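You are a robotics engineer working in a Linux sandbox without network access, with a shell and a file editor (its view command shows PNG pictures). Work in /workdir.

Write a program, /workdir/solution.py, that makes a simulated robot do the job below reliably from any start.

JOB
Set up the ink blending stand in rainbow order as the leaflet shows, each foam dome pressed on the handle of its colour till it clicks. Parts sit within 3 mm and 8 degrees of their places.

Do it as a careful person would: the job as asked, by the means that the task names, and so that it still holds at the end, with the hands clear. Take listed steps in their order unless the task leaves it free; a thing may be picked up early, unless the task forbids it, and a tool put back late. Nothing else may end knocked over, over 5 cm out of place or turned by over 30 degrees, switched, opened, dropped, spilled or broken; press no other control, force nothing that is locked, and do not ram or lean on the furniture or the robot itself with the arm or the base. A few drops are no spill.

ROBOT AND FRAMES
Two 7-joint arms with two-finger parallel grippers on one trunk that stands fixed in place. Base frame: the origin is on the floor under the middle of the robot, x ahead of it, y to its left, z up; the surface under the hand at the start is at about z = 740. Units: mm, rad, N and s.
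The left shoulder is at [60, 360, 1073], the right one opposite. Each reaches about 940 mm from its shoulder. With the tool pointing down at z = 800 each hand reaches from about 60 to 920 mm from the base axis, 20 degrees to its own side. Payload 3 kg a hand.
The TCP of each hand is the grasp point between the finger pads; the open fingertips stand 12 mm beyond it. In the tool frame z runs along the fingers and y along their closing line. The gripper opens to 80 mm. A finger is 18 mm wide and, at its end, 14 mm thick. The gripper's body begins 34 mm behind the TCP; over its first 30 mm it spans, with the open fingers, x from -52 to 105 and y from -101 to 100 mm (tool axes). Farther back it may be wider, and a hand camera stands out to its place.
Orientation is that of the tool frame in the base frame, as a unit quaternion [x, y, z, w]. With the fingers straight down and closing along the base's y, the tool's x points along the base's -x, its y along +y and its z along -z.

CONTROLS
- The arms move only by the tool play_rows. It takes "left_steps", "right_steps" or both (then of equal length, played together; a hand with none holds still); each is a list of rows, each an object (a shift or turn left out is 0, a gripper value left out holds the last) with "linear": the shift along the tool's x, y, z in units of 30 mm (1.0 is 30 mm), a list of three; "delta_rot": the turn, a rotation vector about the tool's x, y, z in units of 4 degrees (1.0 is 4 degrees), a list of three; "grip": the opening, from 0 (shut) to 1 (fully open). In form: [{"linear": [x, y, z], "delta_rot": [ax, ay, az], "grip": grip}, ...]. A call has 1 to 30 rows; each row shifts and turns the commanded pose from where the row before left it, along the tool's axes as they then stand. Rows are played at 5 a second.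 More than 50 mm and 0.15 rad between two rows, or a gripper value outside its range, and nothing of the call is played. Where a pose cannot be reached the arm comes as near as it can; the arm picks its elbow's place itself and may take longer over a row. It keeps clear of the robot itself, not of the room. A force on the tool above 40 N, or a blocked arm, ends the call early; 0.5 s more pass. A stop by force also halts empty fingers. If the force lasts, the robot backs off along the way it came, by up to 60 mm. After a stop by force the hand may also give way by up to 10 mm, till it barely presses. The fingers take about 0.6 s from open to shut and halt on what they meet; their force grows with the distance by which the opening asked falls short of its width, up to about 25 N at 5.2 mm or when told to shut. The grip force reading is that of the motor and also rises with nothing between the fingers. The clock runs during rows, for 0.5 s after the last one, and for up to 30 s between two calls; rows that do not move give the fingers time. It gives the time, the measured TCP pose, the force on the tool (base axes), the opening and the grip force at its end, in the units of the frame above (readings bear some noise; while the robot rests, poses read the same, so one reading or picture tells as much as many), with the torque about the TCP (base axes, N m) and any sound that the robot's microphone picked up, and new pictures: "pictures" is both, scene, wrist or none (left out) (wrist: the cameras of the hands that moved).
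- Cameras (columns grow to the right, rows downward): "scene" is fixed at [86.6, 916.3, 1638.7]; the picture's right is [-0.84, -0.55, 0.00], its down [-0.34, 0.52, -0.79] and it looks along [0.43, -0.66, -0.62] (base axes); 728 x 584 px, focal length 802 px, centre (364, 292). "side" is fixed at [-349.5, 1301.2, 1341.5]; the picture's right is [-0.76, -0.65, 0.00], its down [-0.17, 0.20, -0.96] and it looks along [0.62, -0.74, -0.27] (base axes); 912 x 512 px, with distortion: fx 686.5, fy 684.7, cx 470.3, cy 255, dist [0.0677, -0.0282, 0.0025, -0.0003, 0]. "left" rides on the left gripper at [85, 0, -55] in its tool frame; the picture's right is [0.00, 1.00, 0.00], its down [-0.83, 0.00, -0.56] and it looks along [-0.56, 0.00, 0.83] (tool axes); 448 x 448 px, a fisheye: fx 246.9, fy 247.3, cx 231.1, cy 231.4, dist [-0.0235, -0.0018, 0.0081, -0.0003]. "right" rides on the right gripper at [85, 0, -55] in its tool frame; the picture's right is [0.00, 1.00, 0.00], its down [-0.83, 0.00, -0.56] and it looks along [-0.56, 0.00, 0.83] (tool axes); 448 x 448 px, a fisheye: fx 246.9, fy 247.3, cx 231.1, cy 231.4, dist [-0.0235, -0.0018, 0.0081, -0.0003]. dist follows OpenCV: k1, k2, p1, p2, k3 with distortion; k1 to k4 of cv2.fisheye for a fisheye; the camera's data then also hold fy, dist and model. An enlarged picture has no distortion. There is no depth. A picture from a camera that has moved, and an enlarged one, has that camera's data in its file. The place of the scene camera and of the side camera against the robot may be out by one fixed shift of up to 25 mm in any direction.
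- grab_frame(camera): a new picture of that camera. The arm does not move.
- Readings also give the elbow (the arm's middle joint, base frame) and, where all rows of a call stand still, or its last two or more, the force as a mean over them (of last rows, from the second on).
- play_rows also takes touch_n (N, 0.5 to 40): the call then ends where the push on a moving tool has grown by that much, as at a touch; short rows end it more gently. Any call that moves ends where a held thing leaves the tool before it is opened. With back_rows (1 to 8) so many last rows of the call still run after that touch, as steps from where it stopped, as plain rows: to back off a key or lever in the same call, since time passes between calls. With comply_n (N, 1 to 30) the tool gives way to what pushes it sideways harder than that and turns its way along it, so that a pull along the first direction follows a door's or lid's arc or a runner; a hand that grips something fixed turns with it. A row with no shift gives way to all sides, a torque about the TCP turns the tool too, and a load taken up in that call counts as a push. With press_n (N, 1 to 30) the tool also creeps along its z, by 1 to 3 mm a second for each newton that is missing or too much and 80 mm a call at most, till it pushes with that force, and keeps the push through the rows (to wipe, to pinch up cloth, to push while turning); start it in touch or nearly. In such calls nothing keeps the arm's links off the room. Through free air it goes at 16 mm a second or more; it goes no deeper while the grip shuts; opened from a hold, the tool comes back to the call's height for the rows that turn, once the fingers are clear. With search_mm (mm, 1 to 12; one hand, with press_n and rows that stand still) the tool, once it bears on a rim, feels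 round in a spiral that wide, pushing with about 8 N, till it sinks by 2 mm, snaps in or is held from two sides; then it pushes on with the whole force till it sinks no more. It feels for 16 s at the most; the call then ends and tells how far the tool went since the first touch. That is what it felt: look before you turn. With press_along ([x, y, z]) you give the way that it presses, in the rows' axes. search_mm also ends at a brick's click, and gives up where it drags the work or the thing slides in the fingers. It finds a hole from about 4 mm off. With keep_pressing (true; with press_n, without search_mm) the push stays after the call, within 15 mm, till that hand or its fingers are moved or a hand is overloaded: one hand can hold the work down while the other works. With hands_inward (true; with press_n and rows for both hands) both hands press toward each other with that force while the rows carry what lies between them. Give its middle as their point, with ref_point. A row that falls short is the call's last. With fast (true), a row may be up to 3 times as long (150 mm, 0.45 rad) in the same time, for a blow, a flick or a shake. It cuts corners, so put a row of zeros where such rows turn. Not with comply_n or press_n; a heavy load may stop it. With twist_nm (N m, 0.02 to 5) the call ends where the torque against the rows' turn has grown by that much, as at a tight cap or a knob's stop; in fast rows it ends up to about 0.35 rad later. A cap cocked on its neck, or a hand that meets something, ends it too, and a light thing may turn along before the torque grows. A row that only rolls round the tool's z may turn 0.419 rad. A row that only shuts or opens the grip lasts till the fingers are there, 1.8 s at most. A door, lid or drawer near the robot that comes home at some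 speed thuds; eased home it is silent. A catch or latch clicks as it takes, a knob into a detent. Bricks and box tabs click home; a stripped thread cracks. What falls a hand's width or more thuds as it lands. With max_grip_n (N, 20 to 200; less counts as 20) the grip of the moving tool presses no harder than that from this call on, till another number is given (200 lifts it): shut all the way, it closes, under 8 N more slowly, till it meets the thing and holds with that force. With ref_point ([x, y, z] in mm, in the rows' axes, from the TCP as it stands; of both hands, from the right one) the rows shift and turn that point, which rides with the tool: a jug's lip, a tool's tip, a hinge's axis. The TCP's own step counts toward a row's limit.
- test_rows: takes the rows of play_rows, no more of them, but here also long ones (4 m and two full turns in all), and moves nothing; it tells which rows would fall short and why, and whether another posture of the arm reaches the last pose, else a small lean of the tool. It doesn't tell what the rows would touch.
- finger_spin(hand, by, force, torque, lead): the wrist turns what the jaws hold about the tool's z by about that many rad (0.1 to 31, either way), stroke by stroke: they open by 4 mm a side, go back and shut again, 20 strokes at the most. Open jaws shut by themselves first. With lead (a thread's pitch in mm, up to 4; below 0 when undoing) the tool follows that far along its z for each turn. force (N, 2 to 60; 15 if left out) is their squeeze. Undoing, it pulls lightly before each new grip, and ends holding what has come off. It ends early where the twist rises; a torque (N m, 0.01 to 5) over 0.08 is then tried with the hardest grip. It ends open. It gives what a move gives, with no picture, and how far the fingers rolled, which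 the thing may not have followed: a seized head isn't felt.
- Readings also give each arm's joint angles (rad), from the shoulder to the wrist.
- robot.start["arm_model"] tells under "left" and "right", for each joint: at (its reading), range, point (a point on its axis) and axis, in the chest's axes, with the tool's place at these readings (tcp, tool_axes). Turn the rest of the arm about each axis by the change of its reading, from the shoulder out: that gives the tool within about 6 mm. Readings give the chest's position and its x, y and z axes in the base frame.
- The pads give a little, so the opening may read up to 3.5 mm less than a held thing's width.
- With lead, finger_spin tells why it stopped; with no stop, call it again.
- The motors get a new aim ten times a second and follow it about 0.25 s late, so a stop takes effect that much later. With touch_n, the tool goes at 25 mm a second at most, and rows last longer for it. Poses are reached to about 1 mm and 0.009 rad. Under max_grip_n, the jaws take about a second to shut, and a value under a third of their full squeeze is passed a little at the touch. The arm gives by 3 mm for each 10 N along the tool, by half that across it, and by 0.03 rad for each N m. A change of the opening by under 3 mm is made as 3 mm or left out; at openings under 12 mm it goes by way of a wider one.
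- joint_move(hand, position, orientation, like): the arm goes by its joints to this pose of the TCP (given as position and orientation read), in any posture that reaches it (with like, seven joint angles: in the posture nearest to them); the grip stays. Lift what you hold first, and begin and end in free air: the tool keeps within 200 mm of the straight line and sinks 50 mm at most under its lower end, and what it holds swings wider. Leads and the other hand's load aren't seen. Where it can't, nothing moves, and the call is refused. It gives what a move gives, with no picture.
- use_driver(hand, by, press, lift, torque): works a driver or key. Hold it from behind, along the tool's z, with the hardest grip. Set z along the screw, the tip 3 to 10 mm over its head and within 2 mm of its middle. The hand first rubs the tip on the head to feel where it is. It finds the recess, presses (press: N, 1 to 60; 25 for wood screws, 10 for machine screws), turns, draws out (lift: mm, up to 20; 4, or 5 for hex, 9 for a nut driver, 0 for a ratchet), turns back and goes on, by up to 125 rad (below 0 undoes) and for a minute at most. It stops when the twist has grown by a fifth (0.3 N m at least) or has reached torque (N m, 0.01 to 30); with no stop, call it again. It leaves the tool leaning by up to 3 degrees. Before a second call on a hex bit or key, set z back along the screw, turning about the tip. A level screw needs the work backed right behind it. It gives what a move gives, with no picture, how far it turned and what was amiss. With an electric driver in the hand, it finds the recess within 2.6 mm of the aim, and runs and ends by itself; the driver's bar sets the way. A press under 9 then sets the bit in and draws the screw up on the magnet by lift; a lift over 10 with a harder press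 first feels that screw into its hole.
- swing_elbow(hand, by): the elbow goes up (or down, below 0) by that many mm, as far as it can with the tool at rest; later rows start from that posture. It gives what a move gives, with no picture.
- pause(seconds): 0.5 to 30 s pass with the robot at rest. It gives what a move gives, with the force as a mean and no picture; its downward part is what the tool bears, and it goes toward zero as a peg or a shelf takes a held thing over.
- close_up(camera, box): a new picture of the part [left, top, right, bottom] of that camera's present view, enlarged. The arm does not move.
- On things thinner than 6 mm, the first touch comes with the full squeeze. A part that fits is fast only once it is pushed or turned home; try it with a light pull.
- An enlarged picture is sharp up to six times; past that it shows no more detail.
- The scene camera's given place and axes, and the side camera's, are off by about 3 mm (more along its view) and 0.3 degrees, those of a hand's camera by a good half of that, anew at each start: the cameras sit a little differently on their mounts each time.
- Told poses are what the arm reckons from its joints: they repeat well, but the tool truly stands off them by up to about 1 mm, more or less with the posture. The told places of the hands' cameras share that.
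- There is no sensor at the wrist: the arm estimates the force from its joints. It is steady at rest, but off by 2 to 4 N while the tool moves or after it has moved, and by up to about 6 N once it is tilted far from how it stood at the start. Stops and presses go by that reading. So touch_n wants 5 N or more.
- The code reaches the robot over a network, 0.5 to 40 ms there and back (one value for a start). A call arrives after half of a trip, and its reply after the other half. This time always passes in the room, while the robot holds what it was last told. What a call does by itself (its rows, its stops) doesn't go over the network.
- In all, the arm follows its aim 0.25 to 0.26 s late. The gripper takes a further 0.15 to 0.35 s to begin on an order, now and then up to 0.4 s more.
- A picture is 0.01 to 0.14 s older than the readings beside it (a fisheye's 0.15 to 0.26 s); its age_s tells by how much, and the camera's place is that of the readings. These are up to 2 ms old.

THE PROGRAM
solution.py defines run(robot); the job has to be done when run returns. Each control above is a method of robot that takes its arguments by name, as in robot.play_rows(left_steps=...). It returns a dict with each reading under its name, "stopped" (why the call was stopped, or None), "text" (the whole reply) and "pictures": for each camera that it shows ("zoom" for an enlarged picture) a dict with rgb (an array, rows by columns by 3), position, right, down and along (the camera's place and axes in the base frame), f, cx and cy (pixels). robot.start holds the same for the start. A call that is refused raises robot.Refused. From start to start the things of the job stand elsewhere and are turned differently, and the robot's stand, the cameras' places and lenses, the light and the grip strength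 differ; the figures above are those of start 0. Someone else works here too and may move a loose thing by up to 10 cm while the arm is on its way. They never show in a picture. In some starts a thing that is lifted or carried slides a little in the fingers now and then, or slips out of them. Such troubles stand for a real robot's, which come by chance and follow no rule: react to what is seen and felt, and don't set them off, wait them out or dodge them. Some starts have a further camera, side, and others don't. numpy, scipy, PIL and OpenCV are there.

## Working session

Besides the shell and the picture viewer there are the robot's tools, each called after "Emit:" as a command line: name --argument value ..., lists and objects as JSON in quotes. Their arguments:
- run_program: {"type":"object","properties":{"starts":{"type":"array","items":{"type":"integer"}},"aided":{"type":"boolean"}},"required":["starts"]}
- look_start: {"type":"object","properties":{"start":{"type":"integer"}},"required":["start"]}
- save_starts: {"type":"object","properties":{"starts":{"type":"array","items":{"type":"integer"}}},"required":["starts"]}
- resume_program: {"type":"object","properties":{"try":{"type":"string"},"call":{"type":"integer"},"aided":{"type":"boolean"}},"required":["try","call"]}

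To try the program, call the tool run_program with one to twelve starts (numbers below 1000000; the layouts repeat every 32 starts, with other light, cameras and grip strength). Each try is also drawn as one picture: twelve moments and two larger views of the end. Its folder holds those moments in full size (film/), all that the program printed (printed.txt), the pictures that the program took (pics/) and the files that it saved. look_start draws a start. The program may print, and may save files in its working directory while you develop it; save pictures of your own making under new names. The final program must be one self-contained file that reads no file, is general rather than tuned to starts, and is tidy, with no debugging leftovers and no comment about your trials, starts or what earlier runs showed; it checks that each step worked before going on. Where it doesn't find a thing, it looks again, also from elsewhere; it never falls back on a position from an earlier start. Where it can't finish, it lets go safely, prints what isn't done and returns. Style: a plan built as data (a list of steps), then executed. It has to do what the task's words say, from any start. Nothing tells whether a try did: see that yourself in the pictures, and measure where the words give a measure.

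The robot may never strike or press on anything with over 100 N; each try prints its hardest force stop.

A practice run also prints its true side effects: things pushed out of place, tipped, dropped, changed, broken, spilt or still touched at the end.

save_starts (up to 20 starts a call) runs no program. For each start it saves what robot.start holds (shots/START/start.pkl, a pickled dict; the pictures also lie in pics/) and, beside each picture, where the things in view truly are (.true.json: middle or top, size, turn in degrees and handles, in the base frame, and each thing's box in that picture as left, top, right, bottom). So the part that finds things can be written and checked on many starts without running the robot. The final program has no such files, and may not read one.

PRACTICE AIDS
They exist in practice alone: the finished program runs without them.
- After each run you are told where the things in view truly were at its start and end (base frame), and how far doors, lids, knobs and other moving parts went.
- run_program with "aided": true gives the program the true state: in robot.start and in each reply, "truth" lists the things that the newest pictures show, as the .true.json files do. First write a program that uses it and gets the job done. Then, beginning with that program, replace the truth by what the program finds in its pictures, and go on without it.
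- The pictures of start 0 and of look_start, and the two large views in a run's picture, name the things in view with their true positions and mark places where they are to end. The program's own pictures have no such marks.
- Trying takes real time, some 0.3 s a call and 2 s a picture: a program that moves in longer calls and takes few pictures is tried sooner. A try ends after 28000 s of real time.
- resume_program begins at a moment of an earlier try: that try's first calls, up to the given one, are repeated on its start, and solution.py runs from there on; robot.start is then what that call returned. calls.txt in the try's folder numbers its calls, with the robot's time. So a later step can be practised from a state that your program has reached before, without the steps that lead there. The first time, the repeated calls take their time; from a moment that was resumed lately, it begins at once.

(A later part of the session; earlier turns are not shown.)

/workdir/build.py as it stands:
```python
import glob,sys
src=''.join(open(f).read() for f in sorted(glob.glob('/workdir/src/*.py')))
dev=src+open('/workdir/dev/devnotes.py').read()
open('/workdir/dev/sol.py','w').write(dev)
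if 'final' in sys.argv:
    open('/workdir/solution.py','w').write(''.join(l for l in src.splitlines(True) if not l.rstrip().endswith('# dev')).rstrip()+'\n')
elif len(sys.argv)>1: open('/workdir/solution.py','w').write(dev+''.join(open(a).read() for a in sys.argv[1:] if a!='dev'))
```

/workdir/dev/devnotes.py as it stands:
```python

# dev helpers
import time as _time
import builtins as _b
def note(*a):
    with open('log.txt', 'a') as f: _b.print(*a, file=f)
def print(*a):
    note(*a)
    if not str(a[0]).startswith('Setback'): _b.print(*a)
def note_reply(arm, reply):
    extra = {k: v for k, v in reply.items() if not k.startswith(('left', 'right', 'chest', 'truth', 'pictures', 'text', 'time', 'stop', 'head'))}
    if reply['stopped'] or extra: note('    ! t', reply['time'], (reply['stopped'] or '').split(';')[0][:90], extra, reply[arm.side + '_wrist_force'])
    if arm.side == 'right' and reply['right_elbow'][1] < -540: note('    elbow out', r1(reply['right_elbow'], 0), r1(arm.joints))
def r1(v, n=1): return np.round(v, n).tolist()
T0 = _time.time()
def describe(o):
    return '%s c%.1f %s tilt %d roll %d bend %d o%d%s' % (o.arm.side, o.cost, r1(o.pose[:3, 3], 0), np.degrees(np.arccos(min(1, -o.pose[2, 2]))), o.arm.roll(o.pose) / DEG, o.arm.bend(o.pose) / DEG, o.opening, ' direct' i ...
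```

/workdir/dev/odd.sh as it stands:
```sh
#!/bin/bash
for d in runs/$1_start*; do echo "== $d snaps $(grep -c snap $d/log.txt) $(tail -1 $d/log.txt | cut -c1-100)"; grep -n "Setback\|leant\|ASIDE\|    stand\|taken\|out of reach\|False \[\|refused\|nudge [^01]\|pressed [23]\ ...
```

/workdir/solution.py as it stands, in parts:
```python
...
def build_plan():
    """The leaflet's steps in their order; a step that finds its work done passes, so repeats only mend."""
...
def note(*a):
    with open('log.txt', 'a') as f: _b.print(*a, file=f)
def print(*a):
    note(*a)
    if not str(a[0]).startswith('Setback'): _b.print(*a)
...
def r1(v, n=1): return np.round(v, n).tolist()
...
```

Emit:
run_program --starts '[1046,1047,1048,1049,1050,1051,1052,1053,1054,1040,1041,1042]'

```text
start 1046: the program ran to its end; ended at 1034 s after 782 calls; force stops 0; side effects: none; picture: runs/030_start1046/film.png
truly, at the start (base frame, mm): blending stand middle [607.0, -242.0, 754.0], turned 13.0 degrees; blending ink middle [462.0, -439.0, 752.0], turned -159.0 degrees; blending handle middle [677.0, -48.0, 783.0], turned -90.0 degrees; blending ink middle [673.0, -672.0, 761.0], turned -90.0 degrees; blending handle middle [740.0, 88.0, 783.0], turned -90.0 degrees; blending ink middle [738.0, -818.0, 752.0], turned 150.0 degrees; blending handle middle [626.0, -36.0, 783.0], turned 66.0 degrees; blending ink middle [673.0, -528.0, 761.0], turned -97.0 degrees; blending handle middle [934.0, 150.0, 774.0], turned -38.0 degrees; blending ink middle [739.0, -567.0, 761.0], turned 112.0 degrees; blending handle middle [677.0, 20.0, 783.0], turned -90.0 degrees; blending ink middle [646.0, -598.0, 761.0], turned -19.0 degrees; blending handle middle [804.0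, 189.0, 774.0], turned -110.0 degrees; foam dome middle [521.0, -644.0, 751.0], turned -8.0 degrees; foam dome middle [569.0, -105.0, 757.0], turned 54.0 degrees; foam dome middle [542.0, -529.0, 756.0], turned -86.0 degrees
truly, at the end (base frame, mm): blending stand middle [607.0, -242.0, 754.0], turned 13.0 degrees; blending ink middle [488.0, -304.0, 762.0], turned -77.0 degrees; blending handle middle [473.0, -238.0, 782.0], turned -98.0 degrees; blending ink middle [539.0, -293.0, 762.0], turned -167.0 degrees; blending handle middle [523.0, -227.0, 782.0], turned -175.0 degrees; blending ink middle [589.0, -281.0, 762.0], turned -167.0 degrees; blending handle middle [574.0, -215.0, 782.0], turned 45.0 degrees; blending ink middle [640.0, -269.0, 762.0], turned -77.0 degrees; blending handle middle [625.0, -203.0, 782.0], turned -37.0 degrees; blending ink middle [691.0, -259.0, 762.0], turned 103.0 degrees; blending handle middle [676.0, -192.0, 782.0], turned -108.0 degrees; blending ink middle [742.0, -246.0, 762.0], turned 13.0 degrees; blending handle middle [726.0, -181.0, 782.0], turned -100.0 degrees; foam dome middle [473.0, -238.0, 822.0], turned 41.0 degrees; foam dome middle [523.0, -227.0, 822.0], turned 4.0 degrees; foam dome middle [574.0, -215.0, 822.0], turned -53.0 degrees
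All parts are in their places.

start 1047: the program ran to its end; ended at 892 s after 679 calls; force stops 0; side effects: none; picture: runs/030_start1047/film.png
truly, at the start (base frame, mm): blending stand middle [596.0, -246.0, 754.0], turned -88.0 degrees; blending ink middle [903.0, -551.0, 752.0], turned 128.0 degrees; blending handle middle [677.0, 2.0, 783.0], turned -90.0 degrees; blending ink middle [705.0, -534.0, 761.0], turned -178.0 degrees; blending handle middle [837.0, 33.0, 774.0], turned 100.0 degrees; blending ink middle [725.0, -658.0, 761.0], turned -142.0 degrees; blending handle middle [623.0, 12.0, 783.0], turned -142.0 degrees; blending ink middle [673.0, -478.0, 761.0], turned -97.0 degrees; blending handle middle [715.0, -110.0, 774.0], turned -126.0 degrees; blending ink middle [819.0, -533.0, 752.0], turned 136.0 degrees; blending handle middle [647.0, 141.0, 783.0], turned -99.0 degrees; blending ink middle [652.0, -561.0, 761.0], turned 82.0 degrees; blending handle middle [904.0, 68.0, 774.0], turned -113.0 degrees; foam dome middle [495.0, -622.0, 751.0], turned -67.0 degrees; foam dome middle [600.0, 70.0, 760.0], turned -90.0 degrees; foam dome middle [565.0, -455.0, 760.0], turned -23.0 degrees
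truly, at the end (base frame, mm): blending stand middle [596.0, -246.0, 754.0], turned -88.0 degrees; blending ink middle [559.0, -116.0, 762.0], turned -88.0 degrees; blending handle middle [626.0, -115.0, 782.0], turned -102.0 degrees; blending ink middle [560.0, -168.0, 762.0], turned -89.0 degrees; blending handle middle [628.0, -166.0, 782.0], turned 71.0 degrees; blending ink middle [562.0, -220.0, 762.0], turned -88.0 degrees; blending handle middle [629.0, -219.0, 782.0], turned -145.0 degrees; blending ink middle [563.0, -272.0, 762.0], turned -88.0 degrees; blending handle middle [631.0, -271.0, 782.0], turned -139.0 degrees; blending ink middle [564.0, -325.0, 762.0], turned -178.0 degrees; blending handle middle [632.0, -322.0, 782.0], turned -117.0 degrees; blending ink middle [565.0, -377.0, 762.0], turned 91.0 degrees; blending handle middle [634.0, -375.0, 782.0], turned -68.0 degrees; foam dome middle [626.0, -115.0, 822.0], turned -20.0 degrees; foam dome middle [628.0, -166.0, 822.0], turned -105.0 degrees; foam dome middle [629.0, -219.0, 822.0], turned 8.0 degrees
All parts are in their places.

start 1048: the program ran to its end; ended at 1056 s after 740 calls; force stops 0; side effects: none; picture: runs/030_start1048/film.png
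truly, at the start (base frame, mm): blending stand middle [634.0, -127.0, 754.0], turned -90.0 degrees; blending ink middle [755.0, -284.0, 752.0], turned -122.0 degrees; blending handle middle [677.0, 102.0, 783.0], turned -90.0 degrees; blending ink middle [722.0, -522.0, 761.0], turned 11.0 degrees; blending handle middle [809.0, 215.0, 754.0], turned 53.0 degrees; blending handle middle [623.0, 226.0, 783.0], turned -28.0 degrees; blending ink middle [673.0, -378.0, 761.0], turned -97.0 degrees; blending handle middle [872.0, 242.0, 774.0], turned -92.0 degrees; blending ink middle [840.0, -508.0, 752.0], turned -13.0 degrees; blending handle middle [608.0, 149.0, 783.0], turned 5.0 degrees; blending ink middle [698.0, -453.0, 761.0], turned 42.0 degrees; blending handle middle [842.0, 101.0, 774.0], turned -24.0 degrees; foam dome middle [511.0, -466.0, 751.0], turned -28.0 degrees; foam dome middle [506.0, -84.0, 751.0], turned -157.0 degrees; foam dome middle [602.0, -474.0, 760.0], turned -10.0 degrees; foam dome middle [737.0, -45.0, 751.0], turned 16.0 degrees
truly, at the end (base frame, mm): blending stand middle [634.0, -127.0, 754.0], turned -90.0 degrees; blending ink middle [601.0, 4.0, 762.0], turned -91.0 degrees; blending handle middle [669.0, 4.0, 782.0], turned -96.0 degrees; blending ink middle [601.0, -48.0, 762.0], turned 179.0 degrees; blending handle middle [669.0, -49.0, 782.0], turned -89.0 degrees; blending ink middle [601.0, -100.0, 762.0], turned -180.0 degrees; blending handle middle [669.0, -101.0, 782.0], turned -48.0 degrees; blending ink middle [600.0, -152.0, 762.0], turned -90.0 degrees; blending handle middle [668.0, -153.0, 782.0], turned -135.0 degrees; blending ink middle [600.0, -204.0, 762.0], turned 90.0 degrees; blending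 handle middle [668.0, -205.0, 782.0], turned -11.0 degrees; blending ink middle [600.0, -257.0, 762.0], turned 90.0 degrees; blending handle middle [668.0, -257.0, 782.0], turned -50.0 degrees; foam dome middle [669.0, 4.0, 822.0], turned 16.0 degrees; foam dome middle [669.0, -49.0, 822.0], turned -160.0 degrees; foam dome middle [669.0, -101.0, 822.0], turned 49.0 degrees
All parts are in their places.

start 1049: the program ran to its end; ended at 940 s after 719 calls; force stops 0; side effects: none; picture: runs/030_start1049/film.png
truly, at the start (base frame, mm): blending stand middle [666.0, -193.0, 754.0], turned -100.0 degrees; blending ink middle [728.0, -731.0, 752.0], turned 45.0 degrees; blending handle middle [677.0, 52.0, 783.0], turned -90.0 degrees; blending ink middle [685.0, -574.0, 761.0], turned -89.0 degrees; blending handle middle [732.0, 270.0, 754.0], turned -5.0 degrees; blending ink middle [875.0, -643.0, 752.0], turned 147.0 degrees; blending handle middle [634.0, 202.0, 783.0], turned 157.0 degrees; blending ink middle [683.0, -430.0, 761.0], turned -96.0 degrees; blending handle middle [772.0, 19.0, 783.0], turned -25.0 degrees; blending ink middle [752.0, -509.0, 761.0], turned 0.0 degrees; blending handle middle [677.0, 120.0, 783.0], turned -90.0 degrees; blending ink middle [684.0, -502.0, 761.0], turned -91.0 degrees; blending handle middle [912.0, 202.0, 774.0], turned -131.0 degrees; foam dome middle [503.0, -571.0, 751.0], turned 175.0 degrees; foam dome middle [573.0, 242.0, 758.0], turned 180.0 degrees; foam dome middle [581.0, -415.0, 760.0], turned -129.0 degrees
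truly, at the end (base frame, mm): blending stand middle [668.0, -193.0, 754.0], turned -101.0 degrees; blending ink middle [658.0, -60.0, 762.0], turned 170.0 degrees; blending handle middle [725.0, -72.0, 782.0], turned -101.0 degrees; blending ink middle [649.0, -110.0, 762.0], turned -100.0 degrees; blending handle middle [716.0, -123.0, 782.0], turned 131.0 degrees; blending ink middle [639.0, -161.0, 762.0], turned 79.0 degrees; blending handle middle [706.0, -174.0, 782.0], turned 126.0 degrees; blending ink middle [630.0, -213.0, 762.0], turned -101.0 degrees; blending handle middle [697.0, -225.0, 782.0], turned -31.0 degrees; blending ink middle [621.0, -263.0, 762.0], turned 79.0 degrees; blending handle middle [687.0, -276.0, 782.0], turned -122.0 degrees; blending ink middle [611.0, -316.0, 762.0], turned -101.0 degrees; blending handle middle [678.0, -327.0, 782.0], turned -170.0 degrees; foam dome middle [725.0, -72.0, 822.0], turned -136.0 degrees; foam dome middle [716.0, -123.0, 822.0], turned 51.0 degrees; foam dome middle [706.0, -174.0, 822.0], turned -121.0 degrees
All parts are in their places.

start 1050: the program ran to its end; ended at 686 s after 577 calls; force stops 0; side effects: none; picture: runs/030_start1050/film.png
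truly, at the start (base frame, mm): blending stand middle [625.0, -140.0, 754.0], turned -90.0 degrees; blending ink middle [783.0, -610.0, 752.0], turned -96.0 degrees; blending handle middle [677.0, 102.0, 783.0], turned -90.0 degrees; blending ink middle [688.0, -525.0, 761.0], turned 127.0 degrees; blending handle middle [600.0, 232.0, 783.0], turned -149.0 degrees; blending ink middle [842.0, -443.0, 752.0], turned 0.0 degrees; blending handle middle [677.0, 238.0, 783.0], turned -90.0 degrees; blending ink middle [664.0, -367.0, 761.0], turned -93.0 degrees; blending handle middle [517.0, -94.0, 774.0], turned -84.0 degrees; blending ink middle [772.0, -336.0, 761.0], turned -40.0 degrees; blending handle middle [611.0, 124.0, 783.0], turned -129.0 degrees; blending ink middle [683.0, -442.0, 761.0], turned -90.0 degrees; blending handle middle [768.0, 37.0, 774.0], turned -86.0 degrees; foam dome middle [515.0, -524.0, 751.0], turned -17.0 degrees; foam dome middle [888.0, 213.0, 751.0], turned 148.0 degrees; foam dome middle [554.0, -378.0, 757.0], turned -21.0 degrees
truly, at the end (base frame, mm): blending stand middle [625.0, -140.0, 754.0], turned -90.0 degrees; blending ink middle [591.0, -10.0, 762.0], turned -90.0 degrees; blending handle middle [659.0, -10.0, 782.0], turned -102.0 degrees; blending ink middle [592.0, -61.0, 762.0], turned -90.0 degrees; blending handle middle [659.0, -62.0, 782.0], turned -176.0 degrees; blending ink middle [591.0, -114.0, 762.0], turned 0.0 degrees; blending handle middle [659.0, -114.0, 782.0], turned -113.0 degrees; blending ink middle [590.0, -167.0, 762.0], turned -90.0 degrees; blending handle middle [659.0, -166.0, 782.0], turned -83.0 degrees; blending ink middle [591.0, -218.0, 762.0], turned -1.0 degrees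; blending handle middle [659.0, -218.0, 782.0], turned -156.0 degrees; blending ink middle [591.0, -270.0, 762.0], turned -90.0 degrees; blending handle middle [659.0, -270.0, 782.0], turned -86.0 degrees; foam dome middle [659.0, -10.0, 822.0], turned 27.0 degrees; foam dome middle [659.0, -62.0, 822.0], turned 120.0 degrees; foam dome middle [659.0, -114.0, 822.0], turned 37.0 degrees
All parts are in their places.

start 1051: the program ran to its end; ended at 887 s after 667 calls; force stops 0; side effects: none; picture: runs/030_start1051/film.png
truly, at the start (base frame, mm): blending stand middle [629.0, -230.0, 754.0], turned -89.0 degrees; blending ink middle [678.0, -715.0, 752.0], turned 59.0 degrees; blending handle middle [675.0, 4.0, 783.0], turned -93.0 degrees; blending ink middle [654.0, -616.0, 761.0], turned -90.0 degrees; blending handle middle [878.0, 88.0, 774.0], turned 174.0 degrees; blending ink middle [802.0, -625.0, 752.0], turned -119.0 degrees; blending handle middle [636.0, 129.0, 783.0], turned -88.0 degrees; blending ink middle [632.0, -467.0, 761.0], turned -80.0 degrees; blending handle middle [527.0, -255.0, 774.0], turned -88.0 degrees; blending ink middle [839.0, -727.0, 752.0], turned -72.0 degrees; blending handle middle [714.0, 96.0, 783.0], turned -56.0 degrees; blending ink middle [698.0, -533.0, 761.0], turned -116.0 degrees; blending handle middle [743.0, 218.0, 754.0], turned 176.0 degrees; foam dome middle [526.0, -537.0, 757.0], turned -36.0 degrees; foam dome middle [598.0, -22.0, 760.0], turned -171.0 degrees; foam dome middle [556.0, -604.0, 760.0], turned -166.0 degrees
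truly, at the end (base frame, mm): blending stand middle [630.0, -230.0, 754.0], turned -89.0 degrees; blending ink middle [592.0, -101.0, 762.0], turned 91.0 degrees; blending handle middle [660.0, -99.0, 782.0], turned -95.0 degrees; blending ink middle [593.0, -154.0, 762.0], turned 91.0 degrees; blending handle middle [661.0, -151.0, 782.0], turned 169.0 degrees; blending ink middle [594.0, -206.0, 762.0], turned -89.0 degrees; blending handle middle [663.0, -204.0, 782.0], turned -110.0 degrees; blending ink middle [596.0, -258.0, 762.0], turned -88.0 degrees; blending handle middle [664.0, -256.0, 782.0], turned -83.0 degrees; blending ink middle [598.0, -309.0, 762.0], turned -89.0 degrees; blending handle middle [666.0, -307.0, 782.0], turned -55.0 degrees; blending ink middle [598.0, -361.0, 762.0], turned -88.0 degrees; blending handle middle [667.0, -360.0, 782.0], turned -48.0 degrees; foam dome middle [660.0, -99.0, 822.0], turned 12.0 degrees; foam dome middle [661.0, -151.0, 822.0], turned 177.0 degrees; foam dome middle [663.0, -204.0, 822.0], turned -122.0 degrees
All parts are in their places.

start 1052: the program ran to its end; ended at 875 s after 666 calls; force stops 0; side effects: none; picture: runs/030_start1052/film.png
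truly, at the start (base frame, mm): blending stand middle [609.0, -206.0, 754.0], turned -173.0 degrees; blending ink middle [836.0, -460.0, 752.0], turned -1.0 degrees; blending handle middle [677.0, 52.0, 783.0], turned -90.0 degrees; blending ink middle [673.0, -572.0, 761.0], turned -90.0 degrees; blending handle middle [894.0, 173.0, 774.0], turned -9.0 degrees; blending ink middle [756.0, -627.0, 758.0], turned -58.0 degrees; blending handle middle [647.0, 175.0, 783.0], turned -11.0 degrees; blending ink middle [709.0, -415.0, 761.0], turned -144.0 degrees; blending handle middle [770.0, -47.0, 774.0], turned 144.0 degrees; blending ink middle [786.0, -404.0, 758.0], turned 20.0 degrees; blending handle middle [677.0, 120.0, 783.0], turned -90.0 degrees; blending ink middle [673.0, -500.0, 761.0], turned -92.0 degrees; blending handle middle [574.0, 216.0, 783.0], turned -93.0 degrees; foam dome middle [526.0, -403.0, 751.0], turned 138.0 degrees; foam dome middle [569.0, 18.0, 760.0], turned -49.0 degrees; foam dome middle [599.0, -530.0, 760.0], turned -125.0 degrees
truly, at the end (base frame, mm): blending stand middle [609.0, -206.0, 754.0], turned -173.0 degrees; blending ink middle [734.0, -157.0, 762.0], turned 7.0 degrees; blending handle middle [742.0, -225.0, 782.0], turned -108.0 degrees; blending ink middle [683.0, -163.0, 762.0], turned 7.0 degrees; blending handle middle [691.0, -230.0, 782.0], turned -58.0 degrees; blending ink middle [631.0, -170.0, 762.0], turned 7.0 degrees; blending handle middle [639.0, -237.0, 782.0], turned -37.0 degrees; blending ink middle [579.0, -176.0, 762.0], turned -83.0 degrees; blending handle middle [588.0, -243.0, 782.0], turned 131.0 degrees; blending ink middle [528.0, -182.0, 762.0], turned 7.0 degrees; blending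 handle middle [536.0, -250.0, 782.0], turned -82.0 degrees; blending ink middle [476.0, -189.0, 762.0], turned -83.0 degrees; blending handle middle [484.0, -256.0, 782.0], turned -129.0 degrees; foam dome middle [742.0, -225.0, 822.0], turned 150.0 degrees; foam dome middle [691.0, -230.0, 822.0], turned -87.0 degrees; foam dome middle [639.0, -237.0, 822.0], turned -71.0 degrees
All parts are in their places.

start 1053: the program ran to its end; ended at 802 s after 639 calls; force stops 0; side effects: none; picture: runs/030_start1053/film.png
truly, at the start (base frame, mm): blending stand middle [625.0, -190.0, 754.0], turned -90.0 degrees; blending ink middle [763.0, -313.0, 752.0], turned 116.0 degrees; blending handle middle [646.0, 101.0, 783.0], turned -90.0 degrees; blending ink middle [673.0, -572.0, 761.0], turned -90.0 degrees; blending handle middle [818.0, 320.0, 774.0], turned 121.0 degrees; blending ink middle [507.0, -601.0, 752.0], turned -108.0 degrees; blending handle middle [622.0, 187.0, 783.0], turned -76.0 degrees; blending ink middle [611.0, -408.0, 761.0], turned 69.0 degrees; blending handle middle [891.0, 19.0, 774.0], turned -22.0 degrees; blending ink middle [868.0, -614.0, 752.0], turned 49.0 degrees; blending handle middle [702.0, 128.0, 783.0], turned 101.0 degrees; blending ink middle [673.0, -500.0, 761.0], turned -92.0 degrees; blending handle middle [737.0, -80.0, 774.0], turned -32.0 degrees; foam dome middle [542.0, -534.0, 756.0], turned 55.0 degrees; foam dome middle [507.0, -35.0, 751.0], turned -86.0 degrees; foam dome middle [520.0, -393.0, 751.0], turned 65.0 degrees
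truly, at the end (base frame, mm): blending stand middle [625.0, -190.0, 754.0], turned -90.0 degrees; blending ink middle [590.0, -60.0, 762.0], turned 90.0 degrees; blending handle middle [658.0, -60.0, 782.0], turned -97.0 degrees; blending ink middle [591.0, -112.0, 762.0], turned 90.0 degrees; blending handle middle [659.0, -112.0, 782.0], turned 84.0 degrees; blending ink middle [592.0, -163.0, 762.0], turned -90.0 degrees; blending handle middle [659.0, -164.0, 782.0], turned -90.0 degrees; blending ink middle [592.0, -216.0, 762.0], turned 90.0 degrees; blending handle middle [659.0, -216.0, 782.0], turned 30.0 degrees; blending ink middle [591.0, -268.0, 762.0], turned -1.0 degrees; blending handle middle [659.0, -268.0, 782.0], turned 84.0 degrees; blending ink middle [590.0, -319.0, 762.0], turned -90.0 degrees; blending handle middle [659.0, -320.0, 782.0], turned -51.0 degrees; foam dome middle [658.0, -60.0, 822.0], turned 96.0 degrees; foam dome middle [659.0, -112.0, 822.0], turned -85.0 degrees; foam dome middle [659.0, -164.0, 822.0], turned 64.0 degrees
All parts are in their places.

start 1054: the program ran to its end; ended at 770 s after 615 calls; force stops 0; side effects: none; picture: runs/030_start1054/film.png
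truly, at the start (base frame, mm): blending stand middle [621.0, -55.0, 754.0], turned -154.0 degrees; blending ink middle [465.0, -232.0, 752.0], turned -133.0 degrees; blending handle middle [677.0, 152.0, 783.0], turned -90.0 degrees; blending ink middle [680.0, -469.0, 761.0], turned -87.0 degrees; blending handle middle [821.0, 222.0, 774.0], turned -148.0 degrees; blending ink middle [894.0, -416.0, 752.0], turned -172.0 degrees; blending handle middle [621.0, 240.0, 783.0], turned 106.0 degrees; blending ink middle [682.0, -315.0, 761.0], turned 96.0 degrees; blending handle middle [885.0, 181.0, 774.0], turned 124.0 degrees; blending ink middle [614.0, -534.0, 756.0], turned 164.0 degrees; blending handle middle [677.0, 220.0, 783.0], turned -90.0 degrees; blending ink middle [656.0, -402.0, 761.0], turned -162.0 degrees; blending handle middle [795.0, 400.0, 774.0], turned -174.0 degrees; foam dome middle [598.0, -461.0, 760.0], turned -169.0 degrees; foam dome middle [653.0, 395.0, 751.0], turned 75.0 degrees; foam dome middle [575.0, -289.0, 760.0], turned -133.0 degrees
truly, at the end (base frame, mm): blending stand middle [620.0, -55.0, 754.0], turned -154.0 degrees; blending ink middle [723.0, 31.0, 762.0], turned -64.0 degrees; blending handle middle [752.0, -29.0, 782.0], turned -103.0 degrees; blending ink middle [675.0, 9.0, 762.0], turned -153.0 degrees; blending handle middle [705.0, -52.0, 782.0], turned -123.0 degrees; blending ink middle [629.0, -13.0, 762.0], turned 26.0 degrees; blending handle middle [659.0, -75.0, 782.0], turned 90.0 degrees; blending ink middle [582.0, -36.0, 762.0], turned 25.0 degrees; blending handle middle [612.0, -97.0, 782.0], turned 142.0 degrees; blending ink middle [535.0, -59.0, 762.0], turned -64.0 degrees; blending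 handle middle [565.0, -120.0, 782.0], turned -123.0 degrees; blending ink middle [488.0, -81.0, 762.0], turned -64.0 degrees; blending handle middle [518.0, -143.0, 782.0], turned 135.0 degrees; foam dome middle [752.0, -29.0, 822.0], turned -129.0 degrees; foam dome middle [705.0, -52.0, 822.0], turned 87.0 degrees; foam dome middle [659.0, -75.0, 822.0], turned -108.0 degrees
All parts are in their places.

start 1040: the program ran to its end; ended at 691 s after 566 calls; force stops 0; side effects: none; picture: runs/030_start1040/film.png
truly, at the start (base frame, mm): blending stand middle [625.0, -140.0, 754.0], turned -90.0 degrees; blending ink middle [665.0, -624.0, 752.0], turned -167.0 degrees; blending handle middle [653.0, 108.0, 783.0], turned -92.0 degrees; blending ink middle [704.0, -508.0, 761.0], turned -103.0 degrees; blending handle middle [879.0, 161.0, 774.0], turned -167.0 degrees; blending ink middle [727.0, -280.0, 752.0], turned -16.0 degrees; blending handle middle [689.0, 240.0, 783.0], turned 46.0 degrees; blending ink middle [671.0, -360.0, 761.0], turned 4.0 degrees; blending handle middle [702.0, 367.0, 774.0], turned 89.0 degrees; blending ink middle [869.0, -515.0, 752.0], turned 131.0 degrees; blending handle middle [622.0, 215.0, 783.0], turned -10.0 degrees; blending ink middle [683.0, -436.0, 761.0], turned 119.0 degrees; blending handle middle [747.0, 19.0, 774.0], turned 178.0 degrees; foam dome middle [581.0, -488.0, 760.0], turned 42.0 degrees; foam dome middle [889.0, 256.0, 751.0], turned 100.0 degrees; foam dome middle [574.0, -418.0, 760.0], turned -112.0 degrees
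truly, at the end (base frame, mm): blending stand middle [625.0, -140.0, 754.0], turned -90.0 degrees; blending ink middle [592.0, -10.0, 762.0], turned 180.0 degrees; blending handle middle [660.0, -10.0, 782.0], turned -102.0 degrees; blending ink middle [592.0, -62.0, 762.0], turned -1.0 degrees; blending handle middle [660.0, -62.0, 782.0], turned 175.0 degrees; blending ink middle [591.0, -114.0, 762.0], turned 90.0 degrees; blending handle middle [660.0, -114.0, 782.0], turned 15.0 degrees; blending ink middle [592.0, -166.0, 762.0], turned 0.0 degrees; blending handle middle [660.0, -166.0, 782.0], turned 48.0 degrees; blending ink middle [591.0, -218.0, 762.0], turned 90.0 degrees; blending handle middle [659.0, -218.0, 782.0], turned -23.0 degrees; blending ink middle [591.0, -270.0, 762.0], turned -180.0 degrees; blending handle middle [659.0, -270.0, 782.0], turned 159.0 degrees; foam dome middle [660.0, -10.0, 822.0], turned 86.0 degrees; foam dome middle [660.0, -62.0, 822.0], turned 41.0 degrees; foam dome middle [660.0, -114.0, 822.0], turned -84.0 degrees
All parts are in their places.

start 1041: the program ran to its end; ended at 961 s after 715 calls; force stops 0; side effects: none; picture: runs/030_start1041/film.png
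truly, at the start (base frame, mm): blending stand middle [626.0, -144.0, 754.0], turned -91.0 degrees; blending ink middle [518.0, -578.0, 752.0], turned 83.0 degrees; blending handle middle [665.0, 116.0, 783.0], turned -86.0 degrees; blending ink middle [695.0, -545.0, 761.0], turned 100.0 degrees; blending handle middle [918.0, 125.0, 774.0], turned 52.0 degrees; blending ink middle [750.0, -241.0, 752.0], turned 60.0 degrees; blending handle middle [609.0, 260.0, 783.0], turned 90.0 degrees; blending ink middle [673.0, -378.0, 761.0], turned -97.0 degrees; blending handle middle [799.0, 98.0, 754.0], turned -83.0 degrees; blending ink middle [893.0, -404.0, 752.0], turned -113.0 degrees; blending handle middle [660.0, 184.0, 783.0], turned -86.0 degrees; blending ink middle [673.0, -450.0, 761.0], turned -92.0 degrees; blending handle middle [833.0, 349.0, 774.0], turned 142.0 degrees; foam dome middle [524.0, -425.0, 751.0], turned 94.0 degrees; foam dome middle [511.0, 1.0, 751.0], turned -93.0 degrees; foam dome middle [592.0, -353.0, 760.0], turned -130.0 degrees
truly, at the end (base frame, mm): blending stand middle [626.0, -144.0, 754.0], turned -91.0 degrees; blending ink middle [595.0, -14.0, 762.0], turned 89.0 degrees; blending handle middle [663.0, -15.0, 782.0], turned -98.0 degrees; blending ink middle [593.0, -65.0, 762.0], turned -91.0 degrees; blending handle middle [662.0, -67.0, 782.0], turned -14.0 degrees; blending ink middle [592.0, -117.0, 762.0], turned 0.0 degrees; blending handle middle [661.0, -119.0, 782.0], turned 62.0 degrees; blending ink middle [592.0, -169.0, 762.0], turned -91.0 degrees; blending handle middle [660.0, -171.0, 782.0], turned -171.0 degrees; blending ink middle [591.0, -222.0, 762.0], turned -91.0 degrees; blending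 handle middle [659.0, -223.0, 782.0], turned -93.0 degrees; blending ink middle [589.0, -274.0, 762.0], turned -92.0 degrees; blending handle middle [658.0, -275.0, 782.0], turned 92.0 degrees; foam dome middle [663.0, -15.0, 822.0], turned 137.0 degrees; foam dome middle [662.0, -67.0, 822.0], turned -83.0 degrees; foam dome middle [661.0, -119.0, 822.0], turned -104.0 degrees
All parts are in their places.

start 1042: the program ran to its end; ended at 918 s after 710 calls; force stops 0; side effects: none; picture: runs/030_start1042/film.png
truly, at the start (base frame, mm): blending stand middle [583.0, -281.0, 754.0], turned -86.0 degrees; blending ink middle [736.0, -566.0, 761.0], turned 20.0 degrees; blending handle middle [677.0, -48.0, 783.0], turned -90.0 degrees; blending ink middle [673.0, -672.0, 761.0], turned -90.0 degrees; blending handle middle [885.0, 6.0, 774.0], turned -75.0 degrees; blending ink middle [822.0, -556.0, 752.0], turned -21.0 degrees; blending handle middle [677.0, 88.0, 783.0], turned -90.0 degrees; blending ink middle [612.0, -610.0, 761.0], turned 0.0 degrees; blending handle middle [877.0, 129.0, 774.0], turned -99.0 degrees; blending ink middle [754.0, -428.0, 752.0], turned -46.0 degrees; blending handle middle [629.0, -12.0, 783.0], turned 174.0 degrees; blending ink middle [673.0, -600.0, 761.0], turned -92.0 degrees; blending handle middle [767.0, -49.0, 783.0], turned 18.0 degrees; foam dome middle [548.0, -598.0, 758.0], turned -173.0 degrees; foam dome middle [751.0, -167.0, 751.0], turned 134.0 degrees; foam dome middle [612.0, -493.0, 760.0], turned 107.0 degrees
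truly, at the end (base frame, mm): blending stand middle [583.0, -281.0, 754.0], turned -86.0 degrees; blending ink middle [540.0, -153.0, 762.0], turned 4.0 degrees; blending handle middle [609.0, -149.0, 782.0], turned -94.0 degrees; blending ink middle [544.0, -205.0, 762.0], turned 94.0 degrees; blending handle middle [612.0, -201.0, 782.0], turned -26.0 degrees; blending ink middle [548.0, -257.0, 762.0], turned 4.0 degrees; blending handle middle [616.0, -253.0, 782.0], turned -112.0 degrees; blending ink middle [551.0, -310.0, 762.0], turned 94.0 degrees; blending handle middle [619.0, -305.0, 782.0], turned -105.0 degrees; blending ink middle [554.0, -361.0, 762.0], turned 4.0 degrees; blending handle middle [623.0, -357.0, 782.0], turned 136.0 degrees; blending ink middle [557.0, -413.0, 762.0], turned -85.0 degrees; blending handle middle [626.0, -409.0, 782.0], turned 31.0 degrees; foam dome middle [609.0, -149.0, 822.0], turned -130.0 degrees; foam dome middle [612.0, -201.0, 822.0], turned 136.0 degrees; foam dome middle [616.0, -253.0, 822.0], turned 126.0 degrees
All parts are in their places.
```

```bash
cd /workdir; bash dev/odd.sh 030 110 6; diff -r src old/src_030 && echo same
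```

```text
== runs/030_start1040 snaps 6 All parts are in their places.
== runs/030_start1041 snaps 6 All parts are in their places.
71:Setback: the right arm : the held thing left the tool
72:Setback: the blue ink has left the fingers
168: taken True [-0.5, -0.5, 1.0] 30.6 18.7 [3.5, -1.1, 1.7] [0.5, -1.5, 1.6] sight [-0.17, -0.72, -0.68] [-0.
291:Setback: the right arm : the held thing left the tool
292:Setback: the blue dome has left the fingers
== runs/030_start1042 snaps 6 All parts are in their places.
188:Setback: the right arm : the held thing left the tool
189:Setback: the purple handle has left the fingers
201: taken True [0.4, 0.1, 0.5] 30.6 18.7 [1.1, 0.5, 1.6] [-1.8, -1.4, -1.5] sight [-0.11, 0.77, -0.63] [-0.11
== runs/030_start1046 snaps 6 All parts are in their places.
192:Setback: the red dome cannot be made out well
211:Setback: the red dome cannot be made out well
345:Setback: the right arm : the held thing left the tool
346:Setback: the purple dome has left the fingers
358: taken True [-0.9, 0.4, 0.1] 25.4 25.8 [-1.0, 0.3, 2.7] [2.5, -0.1, 1.6] sight [-0.04, 0.84, -0.55] [-0.04
== runs/030_start1047 snaps 6 All parts are in their places.
16: out of reach: left c0.4 [422.0, -332.0, 767.0] tilt 0 roll 27 bend 57 o48 direct
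265: down nudge -1.1 [0.3, -1.3, 8.1] F [0.4, -3.1, 0.1] click False w 30.4 lift 0.0
270: down nudge 2 [0.4, -0.6, 2.4] F [1.0, -2.1, 4.4] click False w 30.4 lift 0.0
== runs/030_start1048 snaps 6 All parts are in their places.
29: out of reach: right c27.5 [936.0, -462.0, 761.0] tilt 47 roll 158 bend 15 o53
126: taken True [0.1, -0.1, -0.0] 31.0 18.8 [0.4, -0.4, -0.2] [-0.7, 1.1, 0.2] sight [-0.12, -0.67, -0.73] [-0
181: out of reach: left c0.9 [424.0, -371.0, 799.0] tilt 13 roll 28 bend 43 o0
267:Setback: the green dome cannot be made out well
== runs/030_start1049 snaps 6 All parts are in their places.
27: result orange ink False [-0.4, 3.3, 0.2] tilt 0.1 sup 0.96
31: stand [2.4, -0.6, -0.5] sup 0.97 x 88.7 True
126: taken True [0.1, 0.1, 0.5] 30.6 18.6 [1.4, -1.7, -1.1] [-1.7, -2.5, -0.2] sight [-0.09, -0.71, -0.7] [-0.
== runs/030_start1050 snaps 6 All parts are in their places.
== runs/030_start1051 snaps 6 All parts are in their places.
184: taken True [0.9, -0.7, 0.4] 30.7 18.5 [0.3, -3.8, -1.0] [1.4, -0.7, 0.0] sight [0.06, -0.77, -0.63] [0.06
== runs/030_start1052 snaps 6 All parts are in their places.
248: out of reach: left c2.1 [347.0, -251.0, 760.0] tilt 42 roll -62 bend 18 o0
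294: stand [-2.2, 1.3, -0.8] sup 0.97 x 18.8 True
== runs/030_start1053 snaps 6 All parts are in their places.
== runs/030_start1054 snaps 6 All parts are in their places.
same
```

```bash
cd /workdir && python3 build.py final && grep -c "note(\|dbg\|r1(\|# dev\|_time\|open(" solution.py; awk 'length>120' solution.py | wc -l; python3 -c "import solution; print(len(solution.build_plan()))"; cp solution.py old/final_031.py; md5sum solution.py
```

```text
0
0
111
fdced4d4569753b1345608104d1605bf  solution.py
```

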